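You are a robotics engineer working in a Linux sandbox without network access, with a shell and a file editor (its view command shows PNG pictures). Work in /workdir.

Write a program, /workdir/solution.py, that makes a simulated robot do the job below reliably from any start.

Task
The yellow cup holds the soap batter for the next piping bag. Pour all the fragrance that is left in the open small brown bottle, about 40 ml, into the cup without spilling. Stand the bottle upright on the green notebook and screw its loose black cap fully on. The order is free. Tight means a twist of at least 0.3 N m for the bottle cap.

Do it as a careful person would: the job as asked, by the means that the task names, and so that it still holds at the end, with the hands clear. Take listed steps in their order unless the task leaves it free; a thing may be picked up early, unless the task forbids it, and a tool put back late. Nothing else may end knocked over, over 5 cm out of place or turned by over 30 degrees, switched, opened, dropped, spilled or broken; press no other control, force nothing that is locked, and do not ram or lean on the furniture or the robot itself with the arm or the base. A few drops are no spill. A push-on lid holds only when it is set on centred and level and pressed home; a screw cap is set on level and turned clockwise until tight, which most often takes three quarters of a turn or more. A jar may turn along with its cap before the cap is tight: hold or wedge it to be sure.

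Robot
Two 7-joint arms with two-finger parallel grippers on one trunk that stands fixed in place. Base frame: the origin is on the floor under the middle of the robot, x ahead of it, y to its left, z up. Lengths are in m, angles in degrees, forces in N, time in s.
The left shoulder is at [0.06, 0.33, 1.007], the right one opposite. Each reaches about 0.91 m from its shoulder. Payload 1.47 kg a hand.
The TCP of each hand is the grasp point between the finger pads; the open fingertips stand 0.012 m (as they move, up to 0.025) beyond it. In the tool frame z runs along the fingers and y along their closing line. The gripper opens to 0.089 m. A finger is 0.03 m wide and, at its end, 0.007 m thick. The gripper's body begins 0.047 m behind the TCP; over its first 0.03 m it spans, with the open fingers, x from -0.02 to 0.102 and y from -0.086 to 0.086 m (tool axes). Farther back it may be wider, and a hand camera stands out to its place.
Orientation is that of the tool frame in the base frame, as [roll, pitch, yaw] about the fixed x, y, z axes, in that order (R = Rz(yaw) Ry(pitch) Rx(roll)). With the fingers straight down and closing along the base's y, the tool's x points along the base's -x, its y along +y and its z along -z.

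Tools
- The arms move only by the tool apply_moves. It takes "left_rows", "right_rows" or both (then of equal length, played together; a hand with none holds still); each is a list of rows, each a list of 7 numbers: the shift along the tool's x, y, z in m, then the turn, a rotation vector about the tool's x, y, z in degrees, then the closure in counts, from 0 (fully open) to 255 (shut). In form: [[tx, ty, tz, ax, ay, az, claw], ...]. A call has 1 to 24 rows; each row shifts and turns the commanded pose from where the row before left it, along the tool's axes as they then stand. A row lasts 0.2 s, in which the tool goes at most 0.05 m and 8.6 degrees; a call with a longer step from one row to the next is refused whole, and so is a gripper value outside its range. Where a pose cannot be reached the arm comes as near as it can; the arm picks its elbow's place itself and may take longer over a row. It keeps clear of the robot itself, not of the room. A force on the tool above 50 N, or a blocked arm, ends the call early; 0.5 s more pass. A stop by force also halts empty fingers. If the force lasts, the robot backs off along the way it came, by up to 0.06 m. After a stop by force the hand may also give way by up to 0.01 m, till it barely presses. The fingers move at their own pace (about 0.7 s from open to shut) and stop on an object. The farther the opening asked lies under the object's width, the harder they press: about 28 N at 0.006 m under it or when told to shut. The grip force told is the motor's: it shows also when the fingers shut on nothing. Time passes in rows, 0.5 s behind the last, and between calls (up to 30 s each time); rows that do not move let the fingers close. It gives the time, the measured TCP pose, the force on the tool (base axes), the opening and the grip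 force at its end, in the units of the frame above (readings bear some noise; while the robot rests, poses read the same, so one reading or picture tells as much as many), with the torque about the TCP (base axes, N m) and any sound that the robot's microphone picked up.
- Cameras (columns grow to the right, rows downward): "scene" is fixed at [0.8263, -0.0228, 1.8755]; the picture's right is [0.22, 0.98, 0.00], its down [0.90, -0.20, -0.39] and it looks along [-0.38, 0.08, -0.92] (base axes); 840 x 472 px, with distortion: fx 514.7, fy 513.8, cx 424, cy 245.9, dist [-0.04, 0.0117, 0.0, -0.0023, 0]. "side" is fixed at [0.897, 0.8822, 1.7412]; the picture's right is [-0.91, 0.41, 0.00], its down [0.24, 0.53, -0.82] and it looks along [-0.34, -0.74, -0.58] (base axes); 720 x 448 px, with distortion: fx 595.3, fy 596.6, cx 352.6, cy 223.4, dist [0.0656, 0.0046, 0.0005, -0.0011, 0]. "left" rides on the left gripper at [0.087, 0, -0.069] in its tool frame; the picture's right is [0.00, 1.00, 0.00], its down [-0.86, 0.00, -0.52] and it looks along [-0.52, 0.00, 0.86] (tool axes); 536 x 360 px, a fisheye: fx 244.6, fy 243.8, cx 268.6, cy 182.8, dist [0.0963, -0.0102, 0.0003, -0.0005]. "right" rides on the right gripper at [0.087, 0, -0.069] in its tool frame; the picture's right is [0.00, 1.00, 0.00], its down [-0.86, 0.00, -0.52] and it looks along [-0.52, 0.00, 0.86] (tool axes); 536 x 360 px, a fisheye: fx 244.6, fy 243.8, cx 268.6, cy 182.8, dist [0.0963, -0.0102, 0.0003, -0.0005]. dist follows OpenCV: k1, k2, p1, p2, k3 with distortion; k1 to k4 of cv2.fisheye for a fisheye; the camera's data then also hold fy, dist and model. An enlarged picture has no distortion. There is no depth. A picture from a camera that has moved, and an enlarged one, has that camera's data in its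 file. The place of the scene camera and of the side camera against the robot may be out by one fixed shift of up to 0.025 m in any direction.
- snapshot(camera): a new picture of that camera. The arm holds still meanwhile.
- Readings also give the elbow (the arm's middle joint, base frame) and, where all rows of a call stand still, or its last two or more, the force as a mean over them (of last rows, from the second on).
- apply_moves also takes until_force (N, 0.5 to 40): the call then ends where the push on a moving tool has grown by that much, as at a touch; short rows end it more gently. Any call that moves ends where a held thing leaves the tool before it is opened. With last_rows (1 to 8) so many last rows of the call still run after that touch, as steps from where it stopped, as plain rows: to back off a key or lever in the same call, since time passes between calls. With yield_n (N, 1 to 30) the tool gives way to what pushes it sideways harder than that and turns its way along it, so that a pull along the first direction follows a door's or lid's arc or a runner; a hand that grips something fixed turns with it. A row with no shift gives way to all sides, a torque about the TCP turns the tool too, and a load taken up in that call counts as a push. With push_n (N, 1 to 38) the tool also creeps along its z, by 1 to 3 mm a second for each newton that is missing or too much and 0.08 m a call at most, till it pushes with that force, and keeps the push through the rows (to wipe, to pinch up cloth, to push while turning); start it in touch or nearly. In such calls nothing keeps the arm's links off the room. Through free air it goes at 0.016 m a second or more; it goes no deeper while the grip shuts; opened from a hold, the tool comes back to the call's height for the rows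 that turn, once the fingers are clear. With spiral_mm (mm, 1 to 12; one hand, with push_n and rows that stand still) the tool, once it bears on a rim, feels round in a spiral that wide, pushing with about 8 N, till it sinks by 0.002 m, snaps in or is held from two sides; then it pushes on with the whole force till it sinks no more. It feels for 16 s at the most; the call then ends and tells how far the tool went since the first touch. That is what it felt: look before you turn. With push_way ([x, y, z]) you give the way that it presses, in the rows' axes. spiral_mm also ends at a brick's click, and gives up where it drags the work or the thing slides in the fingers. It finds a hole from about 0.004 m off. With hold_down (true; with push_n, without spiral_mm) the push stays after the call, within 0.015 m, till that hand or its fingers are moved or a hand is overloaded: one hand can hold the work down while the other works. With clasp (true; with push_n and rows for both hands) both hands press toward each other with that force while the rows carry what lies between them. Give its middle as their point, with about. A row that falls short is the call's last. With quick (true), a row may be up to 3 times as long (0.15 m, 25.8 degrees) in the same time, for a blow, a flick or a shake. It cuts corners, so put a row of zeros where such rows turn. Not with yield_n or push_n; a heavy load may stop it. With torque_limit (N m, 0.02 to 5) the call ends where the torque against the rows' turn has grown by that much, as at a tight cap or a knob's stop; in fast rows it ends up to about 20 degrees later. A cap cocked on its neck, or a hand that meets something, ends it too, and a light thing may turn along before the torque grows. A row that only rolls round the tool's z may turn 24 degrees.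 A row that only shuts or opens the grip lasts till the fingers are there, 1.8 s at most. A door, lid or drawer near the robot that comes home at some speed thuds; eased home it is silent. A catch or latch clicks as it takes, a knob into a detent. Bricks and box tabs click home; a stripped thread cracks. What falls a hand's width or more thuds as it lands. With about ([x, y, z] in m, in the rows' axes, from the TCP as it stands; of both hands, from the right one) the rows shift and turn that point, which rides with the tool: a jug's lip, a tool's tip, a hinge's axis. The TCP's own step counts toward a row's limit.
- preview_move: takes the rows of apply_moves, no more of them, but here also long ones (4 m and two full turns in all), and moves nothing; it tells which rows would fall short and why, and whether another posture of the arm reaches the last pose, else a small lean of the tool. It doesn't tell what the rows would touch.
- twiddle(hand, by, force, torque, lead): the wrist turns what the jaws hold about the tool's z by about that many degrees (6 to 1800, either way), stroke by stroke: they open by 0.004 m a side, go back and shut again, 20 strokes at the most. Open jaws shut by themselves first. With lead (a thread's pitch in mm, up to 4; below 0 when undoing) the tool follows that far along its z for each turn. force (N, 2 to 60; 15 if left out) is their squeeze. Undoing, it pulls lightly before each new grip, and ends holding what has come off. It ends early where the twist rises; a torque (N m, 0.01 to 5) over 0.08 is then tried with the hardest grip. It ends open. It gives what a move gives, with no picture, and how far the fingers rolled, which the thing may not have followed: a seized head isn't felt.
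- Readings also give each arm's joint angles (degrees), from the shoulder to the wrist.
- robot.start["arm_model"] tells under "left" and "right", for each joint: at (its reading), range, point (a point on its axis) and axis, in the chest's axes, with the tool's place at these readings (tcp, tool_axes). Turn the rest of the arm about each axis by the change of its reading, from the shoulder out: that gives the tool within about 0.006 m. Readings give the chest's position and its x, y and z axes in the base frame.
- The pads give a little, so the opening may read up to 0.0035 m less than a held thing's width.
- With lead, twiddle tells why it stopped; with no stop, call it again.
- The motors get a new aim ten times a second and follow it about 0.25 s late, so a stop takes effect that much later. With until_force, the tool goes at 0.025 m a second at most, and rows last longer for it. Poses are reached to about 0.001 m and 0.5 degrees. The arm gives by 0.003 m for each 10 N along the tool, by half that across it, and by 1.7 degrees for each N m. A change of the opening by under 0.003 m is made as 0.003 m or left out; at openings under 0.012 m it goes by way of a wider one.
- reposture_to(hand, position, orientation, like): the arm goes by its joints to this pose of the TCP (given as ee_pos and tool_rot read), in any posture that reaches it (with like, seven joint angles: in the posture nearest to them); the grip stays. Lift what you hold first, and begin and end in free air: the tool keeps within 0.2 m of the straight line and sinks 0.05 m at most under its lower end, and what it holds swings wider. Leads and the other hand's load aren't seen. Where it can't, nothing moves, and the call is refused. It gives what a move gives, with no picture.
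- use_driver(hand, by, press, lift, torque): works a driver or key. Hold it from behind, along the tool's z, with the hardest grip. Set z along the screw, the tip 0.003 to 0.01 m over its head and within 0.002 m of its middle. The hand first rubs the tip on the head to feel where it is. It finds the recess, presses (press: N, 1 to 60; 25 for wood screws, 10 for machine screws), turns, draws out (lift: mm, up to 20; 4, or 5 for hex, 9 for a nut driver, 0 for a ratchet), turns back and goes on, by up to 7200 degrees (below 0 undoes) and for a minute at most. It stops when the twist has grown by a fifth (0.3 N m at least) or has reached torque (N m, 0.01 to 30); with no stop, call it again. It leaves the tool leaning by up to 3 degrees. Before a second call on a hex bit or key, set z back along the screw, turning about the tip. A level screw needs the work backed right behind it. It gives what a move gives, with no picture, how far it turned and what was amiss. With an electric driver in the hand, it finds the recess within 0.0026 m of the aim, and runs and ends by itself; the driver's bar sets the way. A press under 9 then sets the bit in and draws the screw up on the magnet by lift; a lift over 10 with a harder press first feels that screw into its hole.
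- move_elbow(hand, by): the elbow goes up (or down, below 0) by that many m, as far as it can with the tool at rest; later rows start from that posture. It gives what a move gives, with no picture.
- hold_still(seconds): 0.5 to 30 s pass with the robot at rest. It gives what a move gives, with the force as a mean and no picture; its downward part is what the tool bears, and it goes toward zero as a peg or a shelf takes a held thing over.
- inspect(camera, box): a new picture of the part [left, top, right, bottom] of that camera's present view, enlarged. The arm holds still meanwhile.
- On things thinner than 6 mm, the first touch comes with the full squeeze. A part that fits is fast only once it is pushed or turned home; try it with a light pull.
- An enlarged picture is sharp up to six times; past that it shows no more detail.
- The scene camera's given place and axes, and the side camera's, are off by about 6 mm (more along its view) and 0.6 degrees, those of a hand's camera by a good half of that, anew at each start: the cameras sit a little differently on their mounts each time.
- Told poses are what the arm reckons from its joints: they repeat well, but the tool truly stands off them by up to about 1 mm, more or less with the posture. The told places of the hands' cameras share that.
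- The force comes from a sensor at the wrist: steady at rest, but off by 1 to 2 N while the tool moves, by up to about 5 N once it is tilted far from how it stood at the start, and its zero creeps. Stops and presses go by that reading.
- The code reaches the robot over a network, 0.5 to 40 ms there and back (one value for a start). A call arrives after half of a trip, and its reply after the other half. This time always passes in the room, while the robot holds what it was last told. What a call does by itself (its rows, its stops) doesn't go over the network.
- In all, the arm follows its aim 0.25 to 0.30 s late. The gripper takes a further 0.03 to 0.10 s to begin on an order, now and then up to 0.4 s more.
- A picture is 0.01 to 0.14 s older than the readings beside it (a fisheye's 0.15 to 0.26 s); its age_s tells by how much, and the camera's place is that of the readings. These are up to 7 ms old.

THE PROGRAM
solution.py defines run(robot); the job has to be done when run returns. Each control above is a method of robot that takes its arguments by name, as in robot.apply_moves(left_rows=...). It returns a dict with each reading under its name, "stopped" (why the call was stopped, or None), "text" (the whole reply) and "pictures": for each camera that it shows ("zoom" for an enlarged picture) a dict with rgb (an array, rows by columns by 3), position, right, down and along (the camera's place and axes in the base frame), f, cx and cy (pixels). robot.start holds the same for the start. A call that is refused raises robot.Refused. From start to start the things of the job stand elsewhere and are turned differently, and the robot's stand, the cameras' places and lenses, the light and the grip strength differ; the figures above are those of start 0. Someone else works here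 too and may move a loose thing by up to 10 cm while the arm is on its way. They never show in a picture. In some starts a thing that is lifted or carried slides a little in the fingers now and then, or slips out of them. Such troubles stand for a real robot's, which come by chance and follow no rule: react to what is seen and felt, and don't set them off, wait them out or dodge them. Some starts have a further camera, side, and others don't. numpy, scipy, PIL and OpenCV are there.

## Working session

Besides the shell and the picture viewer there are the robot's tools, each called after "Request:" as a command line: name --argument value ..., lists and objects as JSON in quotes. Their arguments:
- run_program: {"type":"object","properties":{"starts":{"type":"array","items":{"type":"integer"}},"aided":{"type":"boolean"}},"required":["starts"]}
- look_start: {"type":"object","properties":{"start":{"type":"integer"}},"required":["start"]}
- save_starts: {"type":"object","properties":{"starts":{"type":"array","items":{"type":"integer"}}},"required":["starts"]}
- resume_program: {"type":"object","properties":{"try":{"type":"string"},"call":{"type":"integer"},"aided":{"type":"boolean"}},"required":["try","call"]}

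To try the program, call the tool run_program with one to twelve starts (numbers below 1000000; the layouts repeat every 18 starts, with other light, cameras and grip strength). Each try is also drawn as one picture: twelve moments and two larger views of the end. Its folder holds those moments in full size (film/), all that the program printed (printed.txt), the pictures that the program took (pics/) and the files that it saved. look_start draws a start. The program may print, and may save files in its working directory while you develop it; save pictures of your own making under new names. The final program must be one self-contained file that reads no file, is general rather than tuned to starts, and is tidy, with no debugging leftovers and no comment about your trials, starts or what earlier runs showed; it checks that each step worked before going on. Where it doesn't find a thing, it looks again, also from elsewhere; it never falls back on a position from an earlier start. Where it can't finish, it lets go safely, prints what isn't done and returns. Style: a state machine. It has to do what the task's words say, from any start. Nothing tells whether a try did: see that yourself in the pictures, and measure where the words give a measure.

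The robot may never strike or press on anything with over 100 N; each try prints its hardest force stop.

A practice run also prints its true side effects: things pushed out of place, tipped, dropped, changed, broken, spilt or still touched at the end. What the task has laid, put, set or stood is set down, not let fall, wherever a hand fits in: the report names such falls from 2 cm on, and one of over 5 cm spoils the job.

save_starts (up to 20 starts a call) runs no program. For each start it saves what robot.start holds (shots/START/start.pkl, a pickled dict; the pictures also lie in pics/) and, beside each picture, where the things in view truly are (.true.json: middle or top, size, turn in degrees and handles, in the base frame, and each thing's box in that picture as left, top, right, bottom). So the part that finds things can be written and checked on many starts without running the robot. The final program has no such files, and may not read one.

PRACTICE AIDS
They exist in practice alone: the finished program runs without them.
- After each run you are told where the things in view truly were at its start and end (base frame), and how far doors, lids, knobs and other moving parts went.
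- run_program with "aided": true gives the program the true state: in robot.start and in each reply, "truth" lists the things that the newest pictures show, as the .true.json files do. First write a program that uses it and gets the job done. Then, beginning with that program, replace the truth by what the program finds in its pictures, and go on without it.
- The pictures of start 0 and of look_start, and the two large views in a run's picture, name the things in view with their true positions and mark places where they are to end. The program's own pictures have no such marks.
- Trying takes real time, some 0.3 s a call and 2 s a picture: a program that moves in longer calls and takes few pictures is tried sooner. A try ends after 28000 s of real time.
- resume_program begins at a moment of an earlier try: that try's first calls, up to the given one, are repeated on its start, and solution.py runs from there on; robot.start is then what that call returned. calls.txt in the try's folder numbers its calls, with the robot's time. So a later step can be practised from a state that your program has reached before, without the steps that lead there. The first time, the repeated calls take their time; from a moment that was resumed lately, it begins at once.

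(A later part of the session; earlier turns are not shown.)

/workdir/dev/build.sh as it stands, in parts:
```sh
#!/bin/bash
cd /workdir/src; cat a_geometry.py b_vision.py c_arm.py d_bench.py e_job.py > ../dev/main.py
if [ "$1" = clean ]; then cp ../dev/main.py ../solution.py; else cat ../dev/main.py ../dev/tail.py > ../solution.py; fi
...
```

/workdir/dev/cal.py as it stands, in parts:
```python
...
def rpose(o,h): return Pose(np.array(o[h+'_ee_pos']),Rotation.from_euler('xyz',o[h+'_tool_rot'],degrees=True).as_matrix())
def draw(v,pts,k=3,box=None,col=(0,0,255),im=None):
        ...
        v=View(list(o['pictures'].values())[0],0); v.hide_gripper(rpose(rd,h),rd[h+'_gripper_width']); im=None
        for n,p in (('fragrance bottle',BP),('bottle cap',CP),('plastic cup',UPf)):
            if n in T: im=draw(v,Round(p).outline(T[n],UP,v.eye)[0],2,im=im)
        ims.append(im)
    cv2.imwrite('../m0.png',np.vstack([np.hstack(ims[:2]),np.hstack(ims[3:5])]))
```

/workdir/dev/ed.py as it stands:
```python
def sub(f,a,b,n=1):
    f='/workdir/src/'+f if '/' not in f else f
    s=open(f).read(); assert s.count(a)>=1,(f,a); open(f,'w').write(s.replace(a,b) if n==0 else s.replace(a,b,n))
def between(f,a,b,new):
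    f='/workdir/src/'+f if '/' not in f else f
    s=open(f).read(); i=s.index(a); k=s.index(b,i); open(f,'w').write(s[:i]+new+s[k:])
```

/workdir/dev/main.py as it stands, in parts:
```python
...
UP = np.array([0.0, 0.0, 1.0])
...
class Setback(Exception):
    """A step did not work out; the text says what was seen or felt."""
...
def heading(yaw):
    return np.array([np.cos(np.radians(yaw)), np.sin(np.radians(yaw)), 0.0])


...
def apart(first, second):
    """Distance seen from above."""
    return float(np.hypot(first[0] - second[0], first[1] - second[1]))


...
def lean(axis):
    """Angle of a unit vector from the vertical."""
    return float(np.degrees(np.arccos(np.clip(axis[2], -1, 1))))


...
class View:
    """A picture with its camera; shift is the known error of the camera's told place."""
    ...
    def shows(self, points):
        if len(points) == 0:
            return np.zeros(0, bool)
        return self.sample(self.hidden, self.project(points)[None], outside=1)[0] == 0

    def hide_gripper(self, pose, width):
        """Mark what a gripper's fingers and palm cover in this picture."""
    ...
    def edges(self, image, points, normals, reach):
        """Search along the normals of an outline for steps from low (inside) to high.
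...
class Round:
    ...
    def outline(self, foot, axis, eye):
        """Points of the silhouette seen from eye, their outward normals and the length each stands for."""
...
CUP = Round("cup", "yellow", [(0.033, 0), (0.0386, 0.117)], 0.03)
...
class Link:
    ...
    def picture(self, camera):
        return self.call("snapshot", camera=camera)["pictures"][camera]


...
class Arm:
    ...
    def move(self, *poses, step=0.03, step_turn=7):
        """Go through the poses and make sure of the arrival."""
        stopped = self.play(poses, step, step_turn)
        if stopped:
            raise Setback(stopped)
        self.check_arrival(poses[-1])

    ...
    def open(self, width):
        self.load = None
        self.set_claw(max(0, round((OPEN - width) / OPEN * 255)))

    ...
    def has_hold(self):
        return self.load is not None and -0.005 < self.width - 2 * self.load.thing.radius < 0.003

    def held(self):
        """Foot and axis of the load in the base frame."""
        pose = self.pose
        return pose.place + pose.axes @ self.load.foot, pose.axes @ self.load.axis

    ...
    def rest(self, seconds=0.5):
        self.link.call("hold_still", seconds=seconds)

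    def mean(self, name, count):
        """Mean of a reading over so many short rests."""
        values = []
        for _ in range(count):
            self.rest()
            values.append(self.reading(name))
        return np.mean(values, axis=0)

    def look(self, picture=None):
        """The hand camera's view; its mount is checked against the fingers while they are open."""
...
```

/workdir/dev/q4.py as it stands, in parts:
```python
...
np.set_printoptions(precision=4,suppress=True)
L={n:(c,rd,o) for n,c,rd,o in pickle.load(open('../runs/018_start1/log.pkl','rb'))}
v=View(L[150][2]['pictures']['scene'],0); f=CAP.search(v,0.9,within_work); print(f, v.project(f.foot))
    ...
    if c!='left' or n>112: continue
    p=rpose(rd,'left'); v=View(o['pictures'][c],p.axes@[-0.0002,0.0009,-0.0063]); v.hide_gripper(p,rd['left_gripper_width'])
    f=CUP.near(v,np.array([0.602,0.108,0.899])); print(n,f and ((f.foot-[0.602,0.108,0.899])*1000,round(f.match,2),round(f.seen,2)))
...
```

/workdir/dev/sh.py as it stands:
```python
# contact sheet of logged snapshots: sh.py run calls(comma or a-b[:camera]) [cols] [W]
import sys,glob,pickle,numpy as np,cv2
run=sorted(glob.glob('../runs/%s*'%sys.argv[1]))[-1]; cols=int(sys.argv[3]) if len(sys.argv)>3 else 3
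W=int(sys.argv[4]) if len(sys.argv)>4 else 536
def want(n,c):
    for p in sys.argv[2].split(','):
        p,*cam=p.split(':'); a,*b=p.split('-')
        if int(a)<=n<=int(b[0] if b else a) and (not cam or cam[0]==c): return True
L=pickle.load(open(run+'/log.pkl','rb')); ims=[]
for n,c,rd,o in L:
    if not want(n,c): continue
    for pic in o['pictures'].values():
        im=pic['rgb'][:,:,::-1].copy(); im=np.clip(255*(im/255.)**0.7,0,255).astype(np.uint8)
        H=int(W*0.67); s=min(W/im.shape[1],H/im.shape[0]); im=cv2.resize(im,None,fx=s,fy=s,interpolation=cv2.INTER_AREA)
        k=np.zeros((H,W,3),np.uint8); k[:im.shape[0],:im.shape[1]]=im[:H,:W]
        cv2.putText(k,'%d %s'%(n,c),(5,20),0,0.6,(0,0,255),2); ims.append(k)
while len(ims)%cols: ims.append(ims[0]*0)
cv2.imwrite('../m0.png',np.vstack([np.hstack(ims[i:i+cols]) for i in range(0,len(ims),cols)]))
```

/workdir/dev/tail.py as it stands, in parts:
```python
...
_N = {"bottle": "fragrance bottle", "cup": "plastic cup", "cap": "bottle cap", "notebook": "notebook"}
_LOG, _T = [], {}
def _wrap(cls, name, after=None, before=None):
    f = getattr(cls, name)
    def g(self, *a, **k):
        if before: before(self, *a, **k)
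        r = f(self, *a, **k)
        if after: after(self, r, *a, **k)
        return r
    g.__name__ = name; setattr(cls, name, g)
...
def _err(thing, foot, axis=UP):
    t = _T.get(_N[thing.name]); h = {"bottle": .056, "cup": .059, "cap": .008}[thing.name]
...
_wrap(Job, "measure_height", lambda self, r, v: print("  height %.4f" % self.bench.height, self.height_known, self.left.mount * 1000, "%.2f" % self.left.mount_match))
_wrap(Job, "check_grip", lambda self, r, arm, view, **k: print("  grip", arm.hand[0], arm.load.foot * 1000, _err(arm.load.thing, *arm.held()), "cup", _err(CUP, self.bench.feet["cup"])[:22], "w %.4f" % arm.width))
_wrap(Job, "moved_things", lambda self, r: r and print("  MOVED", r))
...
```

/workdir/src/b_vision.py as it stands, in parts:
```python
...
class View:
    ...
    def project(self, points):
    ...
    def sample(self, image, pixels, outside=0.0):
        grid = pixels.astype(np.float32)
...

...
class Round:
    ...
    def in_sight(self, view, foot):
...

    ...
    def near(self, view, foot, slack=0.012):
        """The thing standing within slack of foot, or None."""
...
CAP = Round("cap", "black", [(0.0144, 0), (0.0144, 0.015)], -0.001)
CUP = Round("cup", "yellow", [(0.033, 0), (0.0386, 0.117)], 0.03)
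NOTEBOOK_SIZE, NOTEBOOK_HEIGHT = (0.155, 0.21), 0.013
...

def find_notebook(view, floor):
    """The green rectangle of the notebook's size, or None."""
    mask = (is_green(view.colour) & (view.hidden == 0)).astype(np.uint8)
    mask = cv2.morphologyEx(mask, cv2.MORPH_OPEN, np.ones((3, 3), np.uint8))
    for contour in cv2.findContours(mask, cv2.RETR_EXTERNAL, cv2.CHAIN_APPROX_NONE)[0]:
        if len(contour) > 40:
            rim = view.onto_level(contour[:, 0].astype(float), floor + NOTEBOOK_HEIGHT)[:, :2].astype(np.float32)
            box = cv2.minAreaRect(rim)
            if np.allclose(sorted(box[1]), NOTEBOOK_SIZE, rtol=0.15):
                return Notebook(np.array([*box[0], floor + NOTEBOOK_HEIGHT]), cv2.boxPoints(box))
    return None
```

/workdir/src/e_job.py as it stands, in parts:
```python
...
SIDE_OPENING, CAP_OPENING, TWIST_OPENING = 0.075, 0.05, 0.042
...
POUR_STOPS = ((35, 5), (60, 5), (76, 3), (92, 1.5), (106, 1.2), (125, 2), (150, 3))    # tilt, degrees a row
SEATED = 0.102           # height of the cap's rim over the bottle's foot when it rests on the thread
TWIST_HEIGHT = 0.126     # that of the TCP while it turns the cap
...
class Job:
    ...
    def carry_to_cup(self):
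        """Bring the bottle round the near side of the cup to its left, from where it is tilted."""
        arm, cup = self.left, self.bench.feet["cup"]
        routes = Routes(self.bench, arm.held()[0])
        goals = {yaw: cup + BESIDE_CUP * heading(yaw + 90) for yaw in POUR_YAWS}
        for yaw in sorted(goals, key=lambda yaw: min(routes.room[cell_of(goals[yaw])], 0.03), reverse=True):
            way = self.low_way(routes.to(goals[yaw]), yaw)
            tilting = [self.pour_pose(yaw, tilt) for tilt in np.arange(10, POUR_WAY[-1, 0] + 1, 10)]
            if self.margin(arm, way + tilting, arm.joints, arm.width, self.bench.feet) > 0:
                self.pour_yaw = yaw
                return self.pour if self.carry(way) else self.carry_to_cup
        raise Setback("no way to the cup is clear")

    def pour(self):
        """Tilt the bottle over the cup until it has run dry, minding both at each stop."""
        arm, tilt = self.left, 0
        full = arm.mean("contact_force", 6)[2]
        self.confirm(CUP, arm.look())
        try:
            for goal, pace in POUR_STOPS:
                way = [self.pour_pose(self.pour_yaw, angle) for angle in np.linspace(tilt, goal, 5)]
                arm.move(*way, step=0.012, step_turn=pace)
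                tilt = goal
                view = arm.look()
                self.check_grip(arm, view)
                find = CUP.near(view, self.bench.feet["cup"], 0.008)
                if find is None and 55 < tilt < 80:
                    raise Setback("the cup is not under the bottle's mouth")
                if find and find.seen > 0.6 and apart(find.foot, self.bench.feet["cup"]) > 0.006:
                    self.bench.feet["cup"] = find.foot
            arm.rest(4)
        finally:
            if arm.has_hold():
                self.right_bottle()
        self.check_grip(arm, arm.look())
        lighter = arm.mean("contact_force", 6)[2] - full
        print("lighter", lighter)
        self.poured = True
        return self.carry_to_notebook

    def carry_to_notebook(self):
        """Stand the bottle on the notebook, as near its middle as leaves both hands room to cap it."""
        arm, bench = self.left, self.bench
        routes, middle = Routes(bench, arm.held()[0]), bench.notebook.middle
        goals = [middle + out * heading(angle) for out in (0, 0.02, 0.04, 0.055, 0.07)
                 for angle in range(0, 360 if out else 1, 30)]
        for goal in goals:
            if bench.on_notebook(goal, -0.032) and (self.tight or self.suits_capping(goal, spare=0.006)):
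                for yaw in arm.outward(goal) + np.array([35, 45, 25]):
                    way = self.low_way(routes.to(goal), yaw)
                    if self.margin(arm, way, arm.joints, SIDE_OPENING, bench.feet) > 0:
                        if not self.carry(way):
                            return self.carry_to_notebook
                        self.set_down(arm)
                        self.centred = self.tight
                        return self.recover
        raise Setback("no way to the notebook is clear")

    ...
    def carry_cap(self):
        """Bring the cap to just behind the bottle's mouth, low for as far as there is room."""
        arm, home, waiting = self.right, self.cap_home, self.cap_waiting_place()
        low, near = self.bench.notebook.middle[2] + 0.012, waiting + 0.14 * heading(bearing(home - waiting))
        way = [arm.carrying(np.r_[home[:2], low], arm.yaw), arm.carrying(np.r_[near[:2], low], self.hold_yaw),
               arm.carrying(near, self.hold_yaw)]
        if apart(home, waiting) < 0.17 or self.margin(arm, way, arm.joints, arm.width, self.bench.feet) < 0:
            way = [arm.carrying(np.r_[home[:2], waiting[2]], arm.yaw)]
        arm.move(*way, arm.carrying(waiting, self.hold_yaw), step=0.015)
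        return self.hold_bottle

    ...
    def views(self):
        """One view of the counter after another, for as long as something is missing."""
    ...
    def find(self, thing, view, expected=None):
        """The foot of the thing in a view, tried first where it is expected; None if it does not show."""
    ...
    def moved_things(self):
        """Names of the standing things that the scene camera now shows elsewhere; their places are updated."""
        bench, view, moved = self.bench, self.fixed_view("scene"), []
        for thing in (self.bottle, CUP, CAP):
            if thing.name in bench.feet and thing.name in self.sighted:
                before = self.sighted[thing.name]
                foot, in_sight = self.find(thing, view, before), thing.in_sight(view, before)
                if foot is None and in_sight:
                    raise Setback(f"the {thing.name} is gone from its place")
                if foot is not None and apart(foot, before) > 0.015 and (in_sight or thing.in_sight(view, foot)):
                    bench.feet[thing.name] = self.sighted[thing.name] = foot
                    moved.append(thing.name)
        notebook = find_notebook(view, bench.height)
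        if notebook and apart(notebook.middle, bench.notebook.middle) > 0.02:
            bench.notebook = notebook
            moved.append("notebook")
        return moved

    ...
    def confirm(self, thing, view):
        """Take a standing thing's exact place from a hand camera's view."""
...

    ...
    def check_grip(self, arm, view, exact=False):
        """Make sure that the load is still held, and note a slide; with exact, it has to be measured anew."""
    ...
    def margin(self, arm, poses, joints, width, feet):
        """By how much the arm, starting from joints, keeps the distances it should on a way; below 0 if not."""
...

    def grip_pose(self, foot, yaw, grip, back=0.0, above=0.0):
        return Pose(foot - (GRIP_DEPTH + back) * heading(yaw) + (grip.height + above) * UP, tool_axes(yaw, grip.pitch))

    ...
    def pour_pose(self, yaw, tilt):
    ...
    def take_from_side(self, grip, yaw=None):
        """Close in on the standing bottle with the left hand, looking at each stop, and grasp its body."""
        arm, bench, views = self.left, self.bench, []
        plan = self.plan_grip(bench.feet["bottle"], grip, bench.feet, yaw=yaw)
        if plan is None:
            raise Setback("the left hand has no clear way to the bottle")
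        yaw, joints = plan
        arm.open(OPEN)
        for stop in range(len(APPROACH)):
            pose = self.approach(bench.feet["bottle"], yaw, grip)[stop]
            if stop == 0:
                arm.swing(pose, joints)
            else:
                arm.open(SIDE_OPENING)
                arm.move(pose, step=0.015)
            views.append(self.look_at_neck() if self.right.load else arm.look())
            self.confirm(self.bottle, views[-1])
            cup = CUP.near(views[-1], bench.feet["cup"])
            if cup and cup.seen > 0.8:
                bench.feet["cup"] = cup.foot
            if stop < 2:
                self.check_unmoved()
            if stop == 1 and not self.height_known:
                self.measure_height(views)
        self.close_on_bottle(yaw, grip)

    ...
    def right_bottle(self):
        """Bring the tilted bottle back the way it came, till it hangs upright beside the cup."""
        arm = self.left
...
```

View /workdir/m0.png

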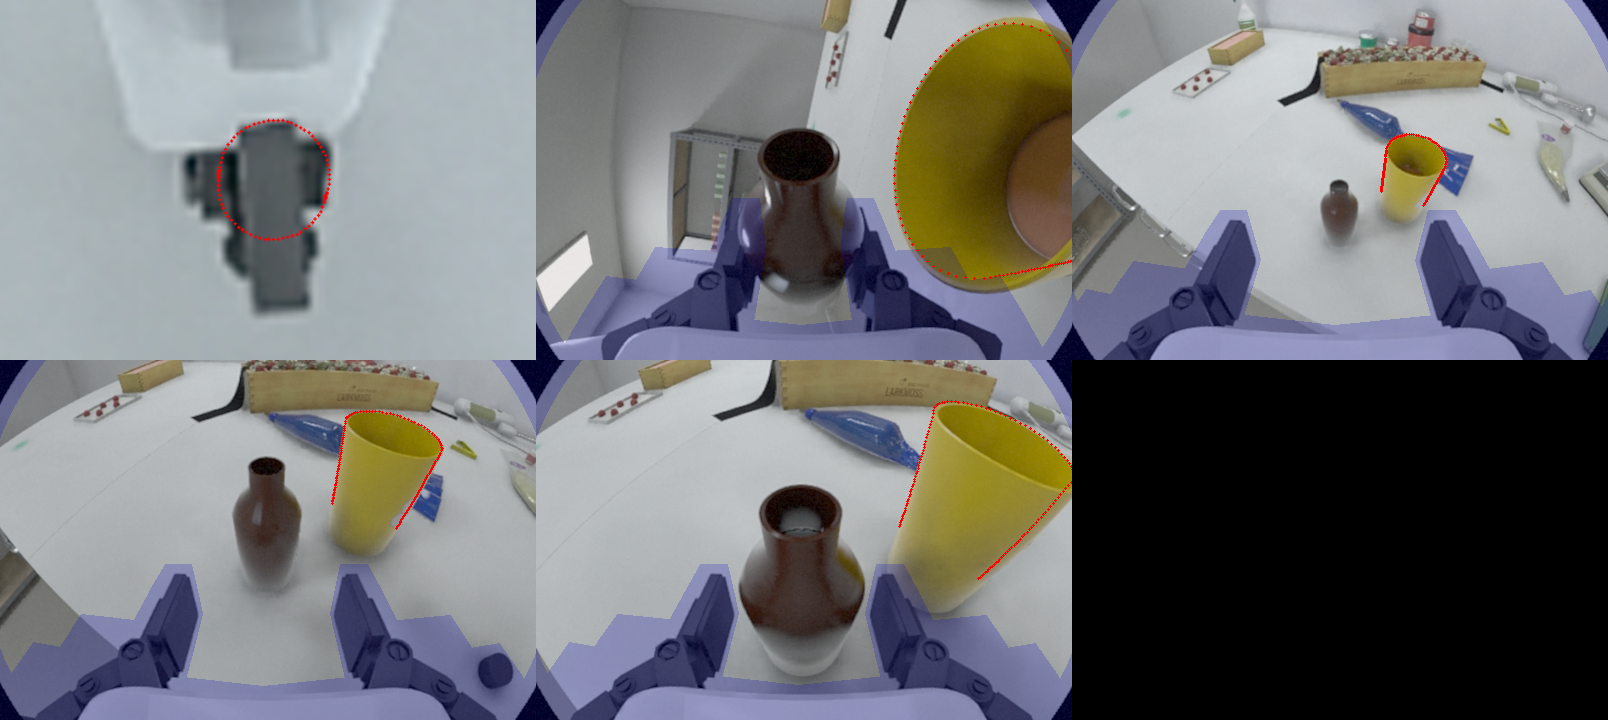

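```bash
cd /workdir/dev; cat > q5.py <<'E'
from main import *
import pickle
from cal import draw, rpose
np.set_printoptions(precision=1,suppress=True,linewidth=200)
L={n:(c,rd,o) for n,c,rd,o in pickle.load(open('../runs/018_start1/log.pkl','rb'))}
ims=[]
for n in (15,20,25,31,35,39,51,54,57,60,63,93,98,103,110):
    c,rd,o=L[n]
    p=rpose(rd,'left'); v=View(o['pictures'][c],p.axes@[-0.0002,0.0009,-0.0063]); v.hide_gripper(p,rd['left_gripper_width'])
    foot=np.array([0.602,0.108,0.9]); pts,nr,le=CUP.outline(foot,UP,v.eye); k=v.shows(pts); pts,nr=pts[k],nr[k]
    off,w,sc=v.edges(v.unyellow,pts,nr,14); d=off/sc*1000; h=pts[:,2]-0.9; side=np.sign(np.cross(pts-foot,foot-v.eye)[:,2])
    med=lambda m:np.median(d[m&(w>0.3)]) if (m&(w>0.3)).sum() else np.nan
    print(n,*[np.array([med((side==s)&(h>a)&(h<=b)) for a,b in((0.02,0.05),(0.05,0.07),(0.07,0.09),(0.09,0.105),(0.105,0.1165),(0.1165,0.12))]) for s in (1,-1)])
    if n in (25,54,60,103): ims.append(draw(v,pts,1.5) if False else cv2.resize(draw(v,pts,2),None,fx=0.8,fy=0.8))
cv2.imwrite('../m0.png',np.vstack([np.hstack(ims[:2]),np.hstack(ims[2:4])]))
print([t for t in o['truth'] if t['name']=='plastic cup'])
E
python q5.py
```

```text
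15 [-19.   -0.3  -0.8  -1.1  -0.6   0.2] [ 0.1 -0.2 -0.2 -0.1  0.1 -0.4]
20 [0.6 0.2 0.5 0.9 0.6 0.2] [-0.1 -0.2 -0.3 -0.4 -0.4 -0.5]
25 [0.5 0.4 0.3 0.6 0.6 0.1] [ 0.3  0.1  0.  -0.1 -0.1 -0.1]
31 [nan 0.7 0.6 1.1 0.4 0.3] [-0.1 -0.1 -0.3 -0.3 -0.4 -0.4]
35 [ nan -5.8  0.9  0.6  0.3  0.2] [ 0.1 -0.1 -0.2 -0.1 -0.1 -0. ]
39 [ nan -0.1  1.   0.7  nan  nan] [-0.1 -0.2 -0.4 -0.3 -0.1 -0.1]
51 [-0.6 -2.6 -4.3  nan  nan  0.7] [ nan -6.6 -4.1 -1.  -0.3  0.6]
54 [nan nan nan nan nan 0.6] [-2.2 -1.2 -0.3  0.3  0.5  0.9]
57 [nan nan nan nan nan  1.] [ nan  nan -3.4 -2.6 -0.9  1.5]
60 [nan nan nan nan nan 1.7] [ nan  nan  nan -1.   0.2  1.7]
63 [nan nan nan nan nan 2.2] [nan nan nan nan nan 1.9]
93 [-9.  -4.5 -0.4  0.6 -0.  -0. ] [ 0.  -0.2 -0.2 -0.4  0.3  0.4]
98 [-8.6 -5.6  0.5  0.3 -0.2 -0.2] [ 0.1 -0.   0.2  0.5  0.4  0. ]
103 [-0.1 -0.   0.4  0.3  0.3  0.4] [0.3 0.2 0.2 0.2 0.1 0.6]
110 [-10.9  -7.4   0.8   0.5  -0.2  -0. ] [ nan -0.1 -0.1  0.   0.2  0.3]
[{'name': 'plastic cup', 'centre': [0.602, 0.108, 0.959], 'size': [0.078, 0.076, 0.118], 'yaw': -22.0, 'tilt': 0, 'foot_top_z': [0.9, 1.018]}]
```

View /workdir/m0.png

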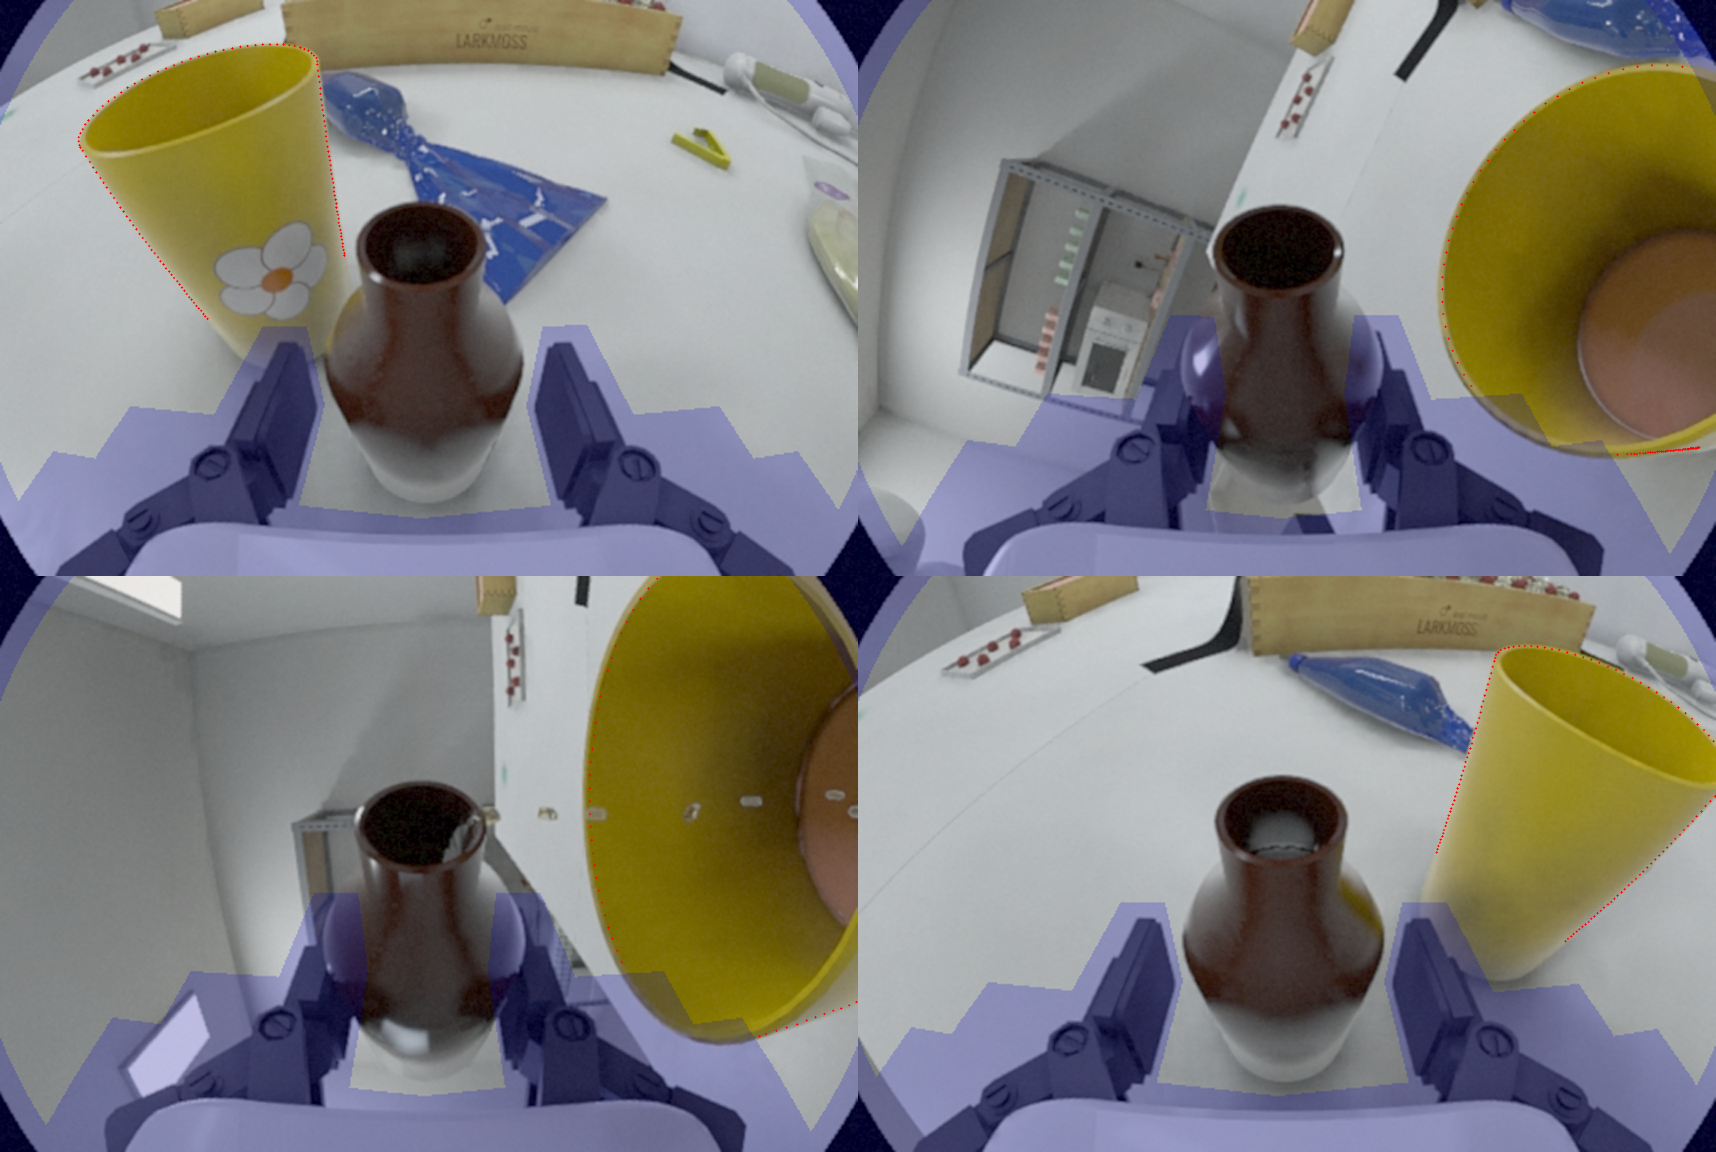

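```bash
cd /workdir/dev; python - <<'E'
from ed import *
f='e_job.py'
sub('b_vision.py','(0.0386, 0.117)','(0.0388, 0.118)')
between(f,'    def pour(self','    def carry_to_notebook','''    def pour(self):
        """Tilt the bottle over the cup until it has run dry, minding both at each stop."""
        arm, tilt = self.left, 0
        self.confirm(CUP, arm.look())
        full = arm.mean("contact_force", 6)[2]
        try:
            for goal, pace in POUR_STOPS:
                way = [self.pour_pose(self.pour_yaw, angle) for angle in np.linspace(tilt, goal, 5)]
                arm.move(*way, step=0.012, step_turn=pace)
                tilt, view = goal, arm.look()
                self.check_grip(arm, view)
                if 55 < tilt < 100 and not shows_cup(view, self.bench.feet["cup"]):
                    raise Setback("the cup is not under the bottle's mouth")
            arm.rest(4)
            if lean(arm.held()[1]) < EMPTY_TILT:
                raise Setback("the bottle is not tilted far enough to run dry")
            self.poured = True
        finally:
            if arm.has_hold():
                self.right_bottle()
        self.check_grip(arm, arm.look())
        print("lighter", arm.mean("contact_force", 6)[2] - full)
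        return self.carry_to_notebook

''')
sub(f,'SEATED = ','EMPTY_TILT = 140         # past this tilt the shoulder holds nothing back\nSEATED = ')
sub('b_vision.py','def find_notebook','''def shows_cup(view, foot):
    """Whether the view has the cup's wall or its batter, not the counter, all over where its opening should be."""
    ring = np.array([foot + CUP.height * UP + 0.8 * CUP.radius * heading(angle) for angle in range(0, 360, 10)])
    shown = view.shows(ring)
    red, _, blue = view.sample(view.colour, view.project(ring)[None])[0, shown].T
    return shown.sum() > 8 and np.mean(blue < 0.8 * red) > 0.85


def find_notebook''')
sub(f,'''                foot, in_sight = self.find(thing, view, before), thing.in_sight(view, before)
                if foot is None and in_sight:
                    raise Setback(f"the {thing.name} is gone from its place")
                if foot is not None and apart(foot, before) > 0.015 and (in_sight or thing.in_sight(view, foot)):
''','''                in_sight = thing.in_sight(view, before)
                foot = self.find(thing, view, before) if in_sight or thing is CUP else None
                if foot is None and in_sight:
                    raise Setback(f"the {thing.name} is gone from its place")
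                if foot is not None and apart(foot, before) > 0.015:
''')
sub(f,'''            cup = CUP.near(views[-1], bench.feet["cup"])
            if cup and cup.seen > 0.8:
''','''            cup = CUP.near(views[-1], bench.feet["cup"])
            if cup and min(cup.seen, cup.match) > 0.85:
''')
sub(f,'''            if self.margin(arm, way + tilting, arm.joints, arm.width, self.bench.feet) > 0:''','''            if self.is_clear(arm, way + tilting):''')
sub(f,'''                    if self.margin(arm, way, arm.joints, SIDE_OPENING, bench.feet) > 0:''','''                    if self.is_clear(arm, way):''')
sub(f,'''self.margin(arm, way, arm.joints, arm.width, self.bench.feet) < 0:''','''not self.is_clear(arm, way):''')
sub(f,'''    def grip_pose''','''    def is_clear(self, arm, way):
        """Whether the arm keeps its distances on the way, or at least comes no nearer to things than it is."""
        now, later = (self.margin(arm, poses, arm.joints, arm.width, self.bench.feet) for poses in ([arm.aim], way))
        return later > np.clip(now - 0.002, -0.007, 0)

    def grip_pose''')
sub('/workdir/dev/tail.py','''_wrap(Job, "check_grip", lambda self, r, arm, view, **k: print("  grip", arm.hand[0], arm.load.foot * 1000, _err(arm.load.thing, *arm.held()), "cup", _err(CUP, self.bench.feet["cup"])[:22], "w %.4f" % arm.width))''','''def _grip(self, r, arm, view, **k):
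    key = tuple(np.round(arm.load.foot, 4)); t = _T.get(_N[arm.load.thing.name]); foot, axis = arm.held()
    off = t is not None and np.linalg.norm(foot + axis * arm.load.thing.height / 2 - t["centre"]) > 0.0035
    if key != getattr(arm, "_key", None) or off: print("  grip", self.link.n, arm.hand[0], arm.load.foot * 1000, "%.0f" % np.degrees(np.arctan2(-arm.load.axis[2], arm.load.axis[0])), _err(arm.load.thing, *arm.held()), "w %.4f" % arm.width)
    arm._key = key
_wrap(Job, "check_grip", _grip)''')
E
./build.sh; cat > q4.py <<'E'
from main import *
import pickle
from cal import draw, rpose
L={n:(c,rd,o) for n,c,rd,o in pickle.load(open('../runs/018_start1/log.pkl','rb'))}
for n in (54,57,60):
    c,rd,o=L[n]; p=rpose(rd,'left'); v=View(o['pictures'][c],p.axes@[-0.0002,0.0009,-0.0063]); v.hide_gripper(p,rd['left_gripper_width'])
    print(n,[[int(shows_cup(v,np.array([0.602,0.108,0.899])+d*heading(a))) for a in range(0,360,60)] for d in (0.005,0.01,0.015,0.025)])
E
python q4.py
```

```text
1354 ../dev/main.py
54 [[1, 1, 1, 1, 1, 1], [0, 0, 1, 1, 1, 1], [0, 0, 0, 0, 1, 1], [0, 0, 0, 0, 1, 1]]
57 [[1, 1, 1, 1, 1, 1], [0, 1, 1, 1, 1, 1], [0, 0, 0, 1, 1, 1], [0, 0, 0, 0, 1, 1]]
60 [[1, 1, 1, 1, 1, 1], [1, 1, 1, 1, 1, 1], [1, 0, 0, 1, 1, 1], [0, 0, 0, 0, 1, 1]]
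```

Request:
run_program --starts '[1]' --aided true

```text
start 1: the program ran to its end; ended at 185 s after 155 calls; force stops 1, the hardest at 51 N; side effects: fragrance/cap is still touched; picture: runs/019_start1/film.png
truly, at the start (base frame, m): fragrance bottle middle [0.587, 0.013, 0.956], turned 63.0 degrees; plastic cup middle [0.602, 0.108, 0.959], turned -22.0 degrees; notebook middle [0.498, -0.361, 0.906], turned -28.0 degrees; bottle cap middle [0.5, -0.05, 0.908], turned -90.0 degrees
truly, at the end (base frame, m): fragrance bottle middle [0.506, -0.366, 0.969], turned 7.0 degrees; plastic cup middle [0.602, 0.108, 0.959], turned -22.0 degrees; notebook middle [0.498, -0.361, 0.906], turned -28.0 degrees; bottle cap middle [0.525, -0.189, 1.047], turned -102.0 degrees; star nozzle middle [0.769, -0.21, 0.909], turned -163.0 degrees; tare key middle [0.762, -0.399, 0.935], slid to -0.0 (shut 0.0, open 0.002); yellow clip bar middle [0.917, -0.052, 0.905], turned to 52.0 degrees (shut 0.0, open 60.0); blue piping bag middle [0.763, 0.167, 0.914]; bag clip middle [0.937, -0.069, 0.906], turned 25.0 degrees; clear piping bag middle [0.924, -0.21, 0.908]; yellow clip hook middle [0.961, -0.053, 0.905], turned to -0.0 degrees (shut 0.0, open 20.0); teaspoon middle [0.58, -0.57, 0.907], turned -15.0 degrees; digital scale middle [0.861, -0.413, 0.921], turned -135.0 degrees
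truly, parts that move: yellow clip bar turns from 0 (shut) to 60 (open) degrees: 52 at the start, 52 to 52 on the way, 52 at the end; tare key slides from 0 (shut) to 2 (open) mm: -0 at the start, -0 to -0 on the way, -0 at the end; yellow clip hook turns from 0 (shut) to 20 (open) degrees: -0 at the start, -0 to -0 on the way, -0 at the end; top right unit drawer slides from 0 (shut) to 475 (open) mm: 0 at the start, 0 to 0 on the way, 0 at the end
# begin 0 t 0.0
# recover 0 t 0.0
# survey 4 t 14.2
# take_bottle 11 t 21.2
  confirm bottle err [-0.6 -0.3  0.0] tilt 0
  confirm bottle err [0.3 0.0 0.0] tilt 0
  height 0.9000 True [-0.1  0.9 -6.4] 0.92
  confirm bottle err [ 0.3 -0.4  0.0] tilt 0
# carry_to_cup 29 t 39.4
  grip 32 l [-44.9  -0.0  23.3] 20 err [-0.3  0.3  0.2] tilt 0 w 0.0467
# pour 41 t 49.0
  confirm cup err [-2.1 -0.8  0.0] tilt 0
lighter 0.5166666666666665
# carry_to_notebook 81 t 102.9
  feel True z 0.9633 foot 0.9131
  down {'cup': [600, 107, 900], 'cap': [501, -54, 900], 'bottle': [506, -366, 913]}
# recover 112 t 130.8
# survey 117 t 140.2
# take_cap 118 t 140.2
  confirm cap err [ 2.2 -1.2  0.0] tilt 0
  confirm cap err [ 2.0 -0.9  0.0] tilt 0
  feel True z 0.9227 
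  confirm cap err [ 2.1 -1.1  0.0] tilt 0
# carry_cap 137 t 158.8
# hold_bottle 139 t 166.7
hold_bottle: the bottle is not where it was seen
# recover 143 t 171.5
   stop 144 stopped in row 16 (left hand): the force on the tool passed its limit at 51 N (the reading
recover: stopped in row 16 (left hand): the force on the tool passed its limit at 51 N (the readings are from after the stop) (hand on the other arm); the commanded pose is now the measured one
# recover 144 t 175.2
recover: the right hand fell short of its pose
# recover 145 t 177.1
recover: the right hand fell short of its pose
# recover 146 t 177.9
recover: the right hand fell short of its pose
# recover 147 t 178.6
recover: the right hand fell short of its pose
# recover 148 t 179.4
recover: the right hand fell short of its pose
# recover 149 t 180.1
recover: the right hand fell short of its pose
# recover 150 t 180.9
recover: the right hand fell short of its pose
# recover 151 t 181.6
recover: the right hand fell short of its pose
# recover 152 t 182.4
recover: the right hand fell short of its pose
# recover 153 t 183.1
recover: the right hand fell short of its pose
# recover 154 t 183.9
give_up: the right hand fell short of its pose
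Not done: screwing the cap tight.
cpu 8
```

```bash
cd /workdir; tail -18 runs/019_start1/calls.txt | cut -c1-200; cd dev; python sh.py 019 120-150 2 800
```

```text
138 164.2 s apply_moves
139 166.7 s apply_moves
140 167.5 s apply_moves
141 170.5 s reposture_to
142 171.5 s hold_still
143 171.5 s snapshot
144 175.2 s apply_moves
145 177.1 s apply_moves
146 177.9 s apply_moves
147 178.6 s apply_moves
148 179.4 s apply_moves
149 180.1 s apply_moves
150 180.9 s apply_moves
151 181.6 s apply_moves
152 182.4 s apply_moves
153 183.1 s apply_moves
154 183.9 s apply_moves
155 184.6 s apply_moves
```

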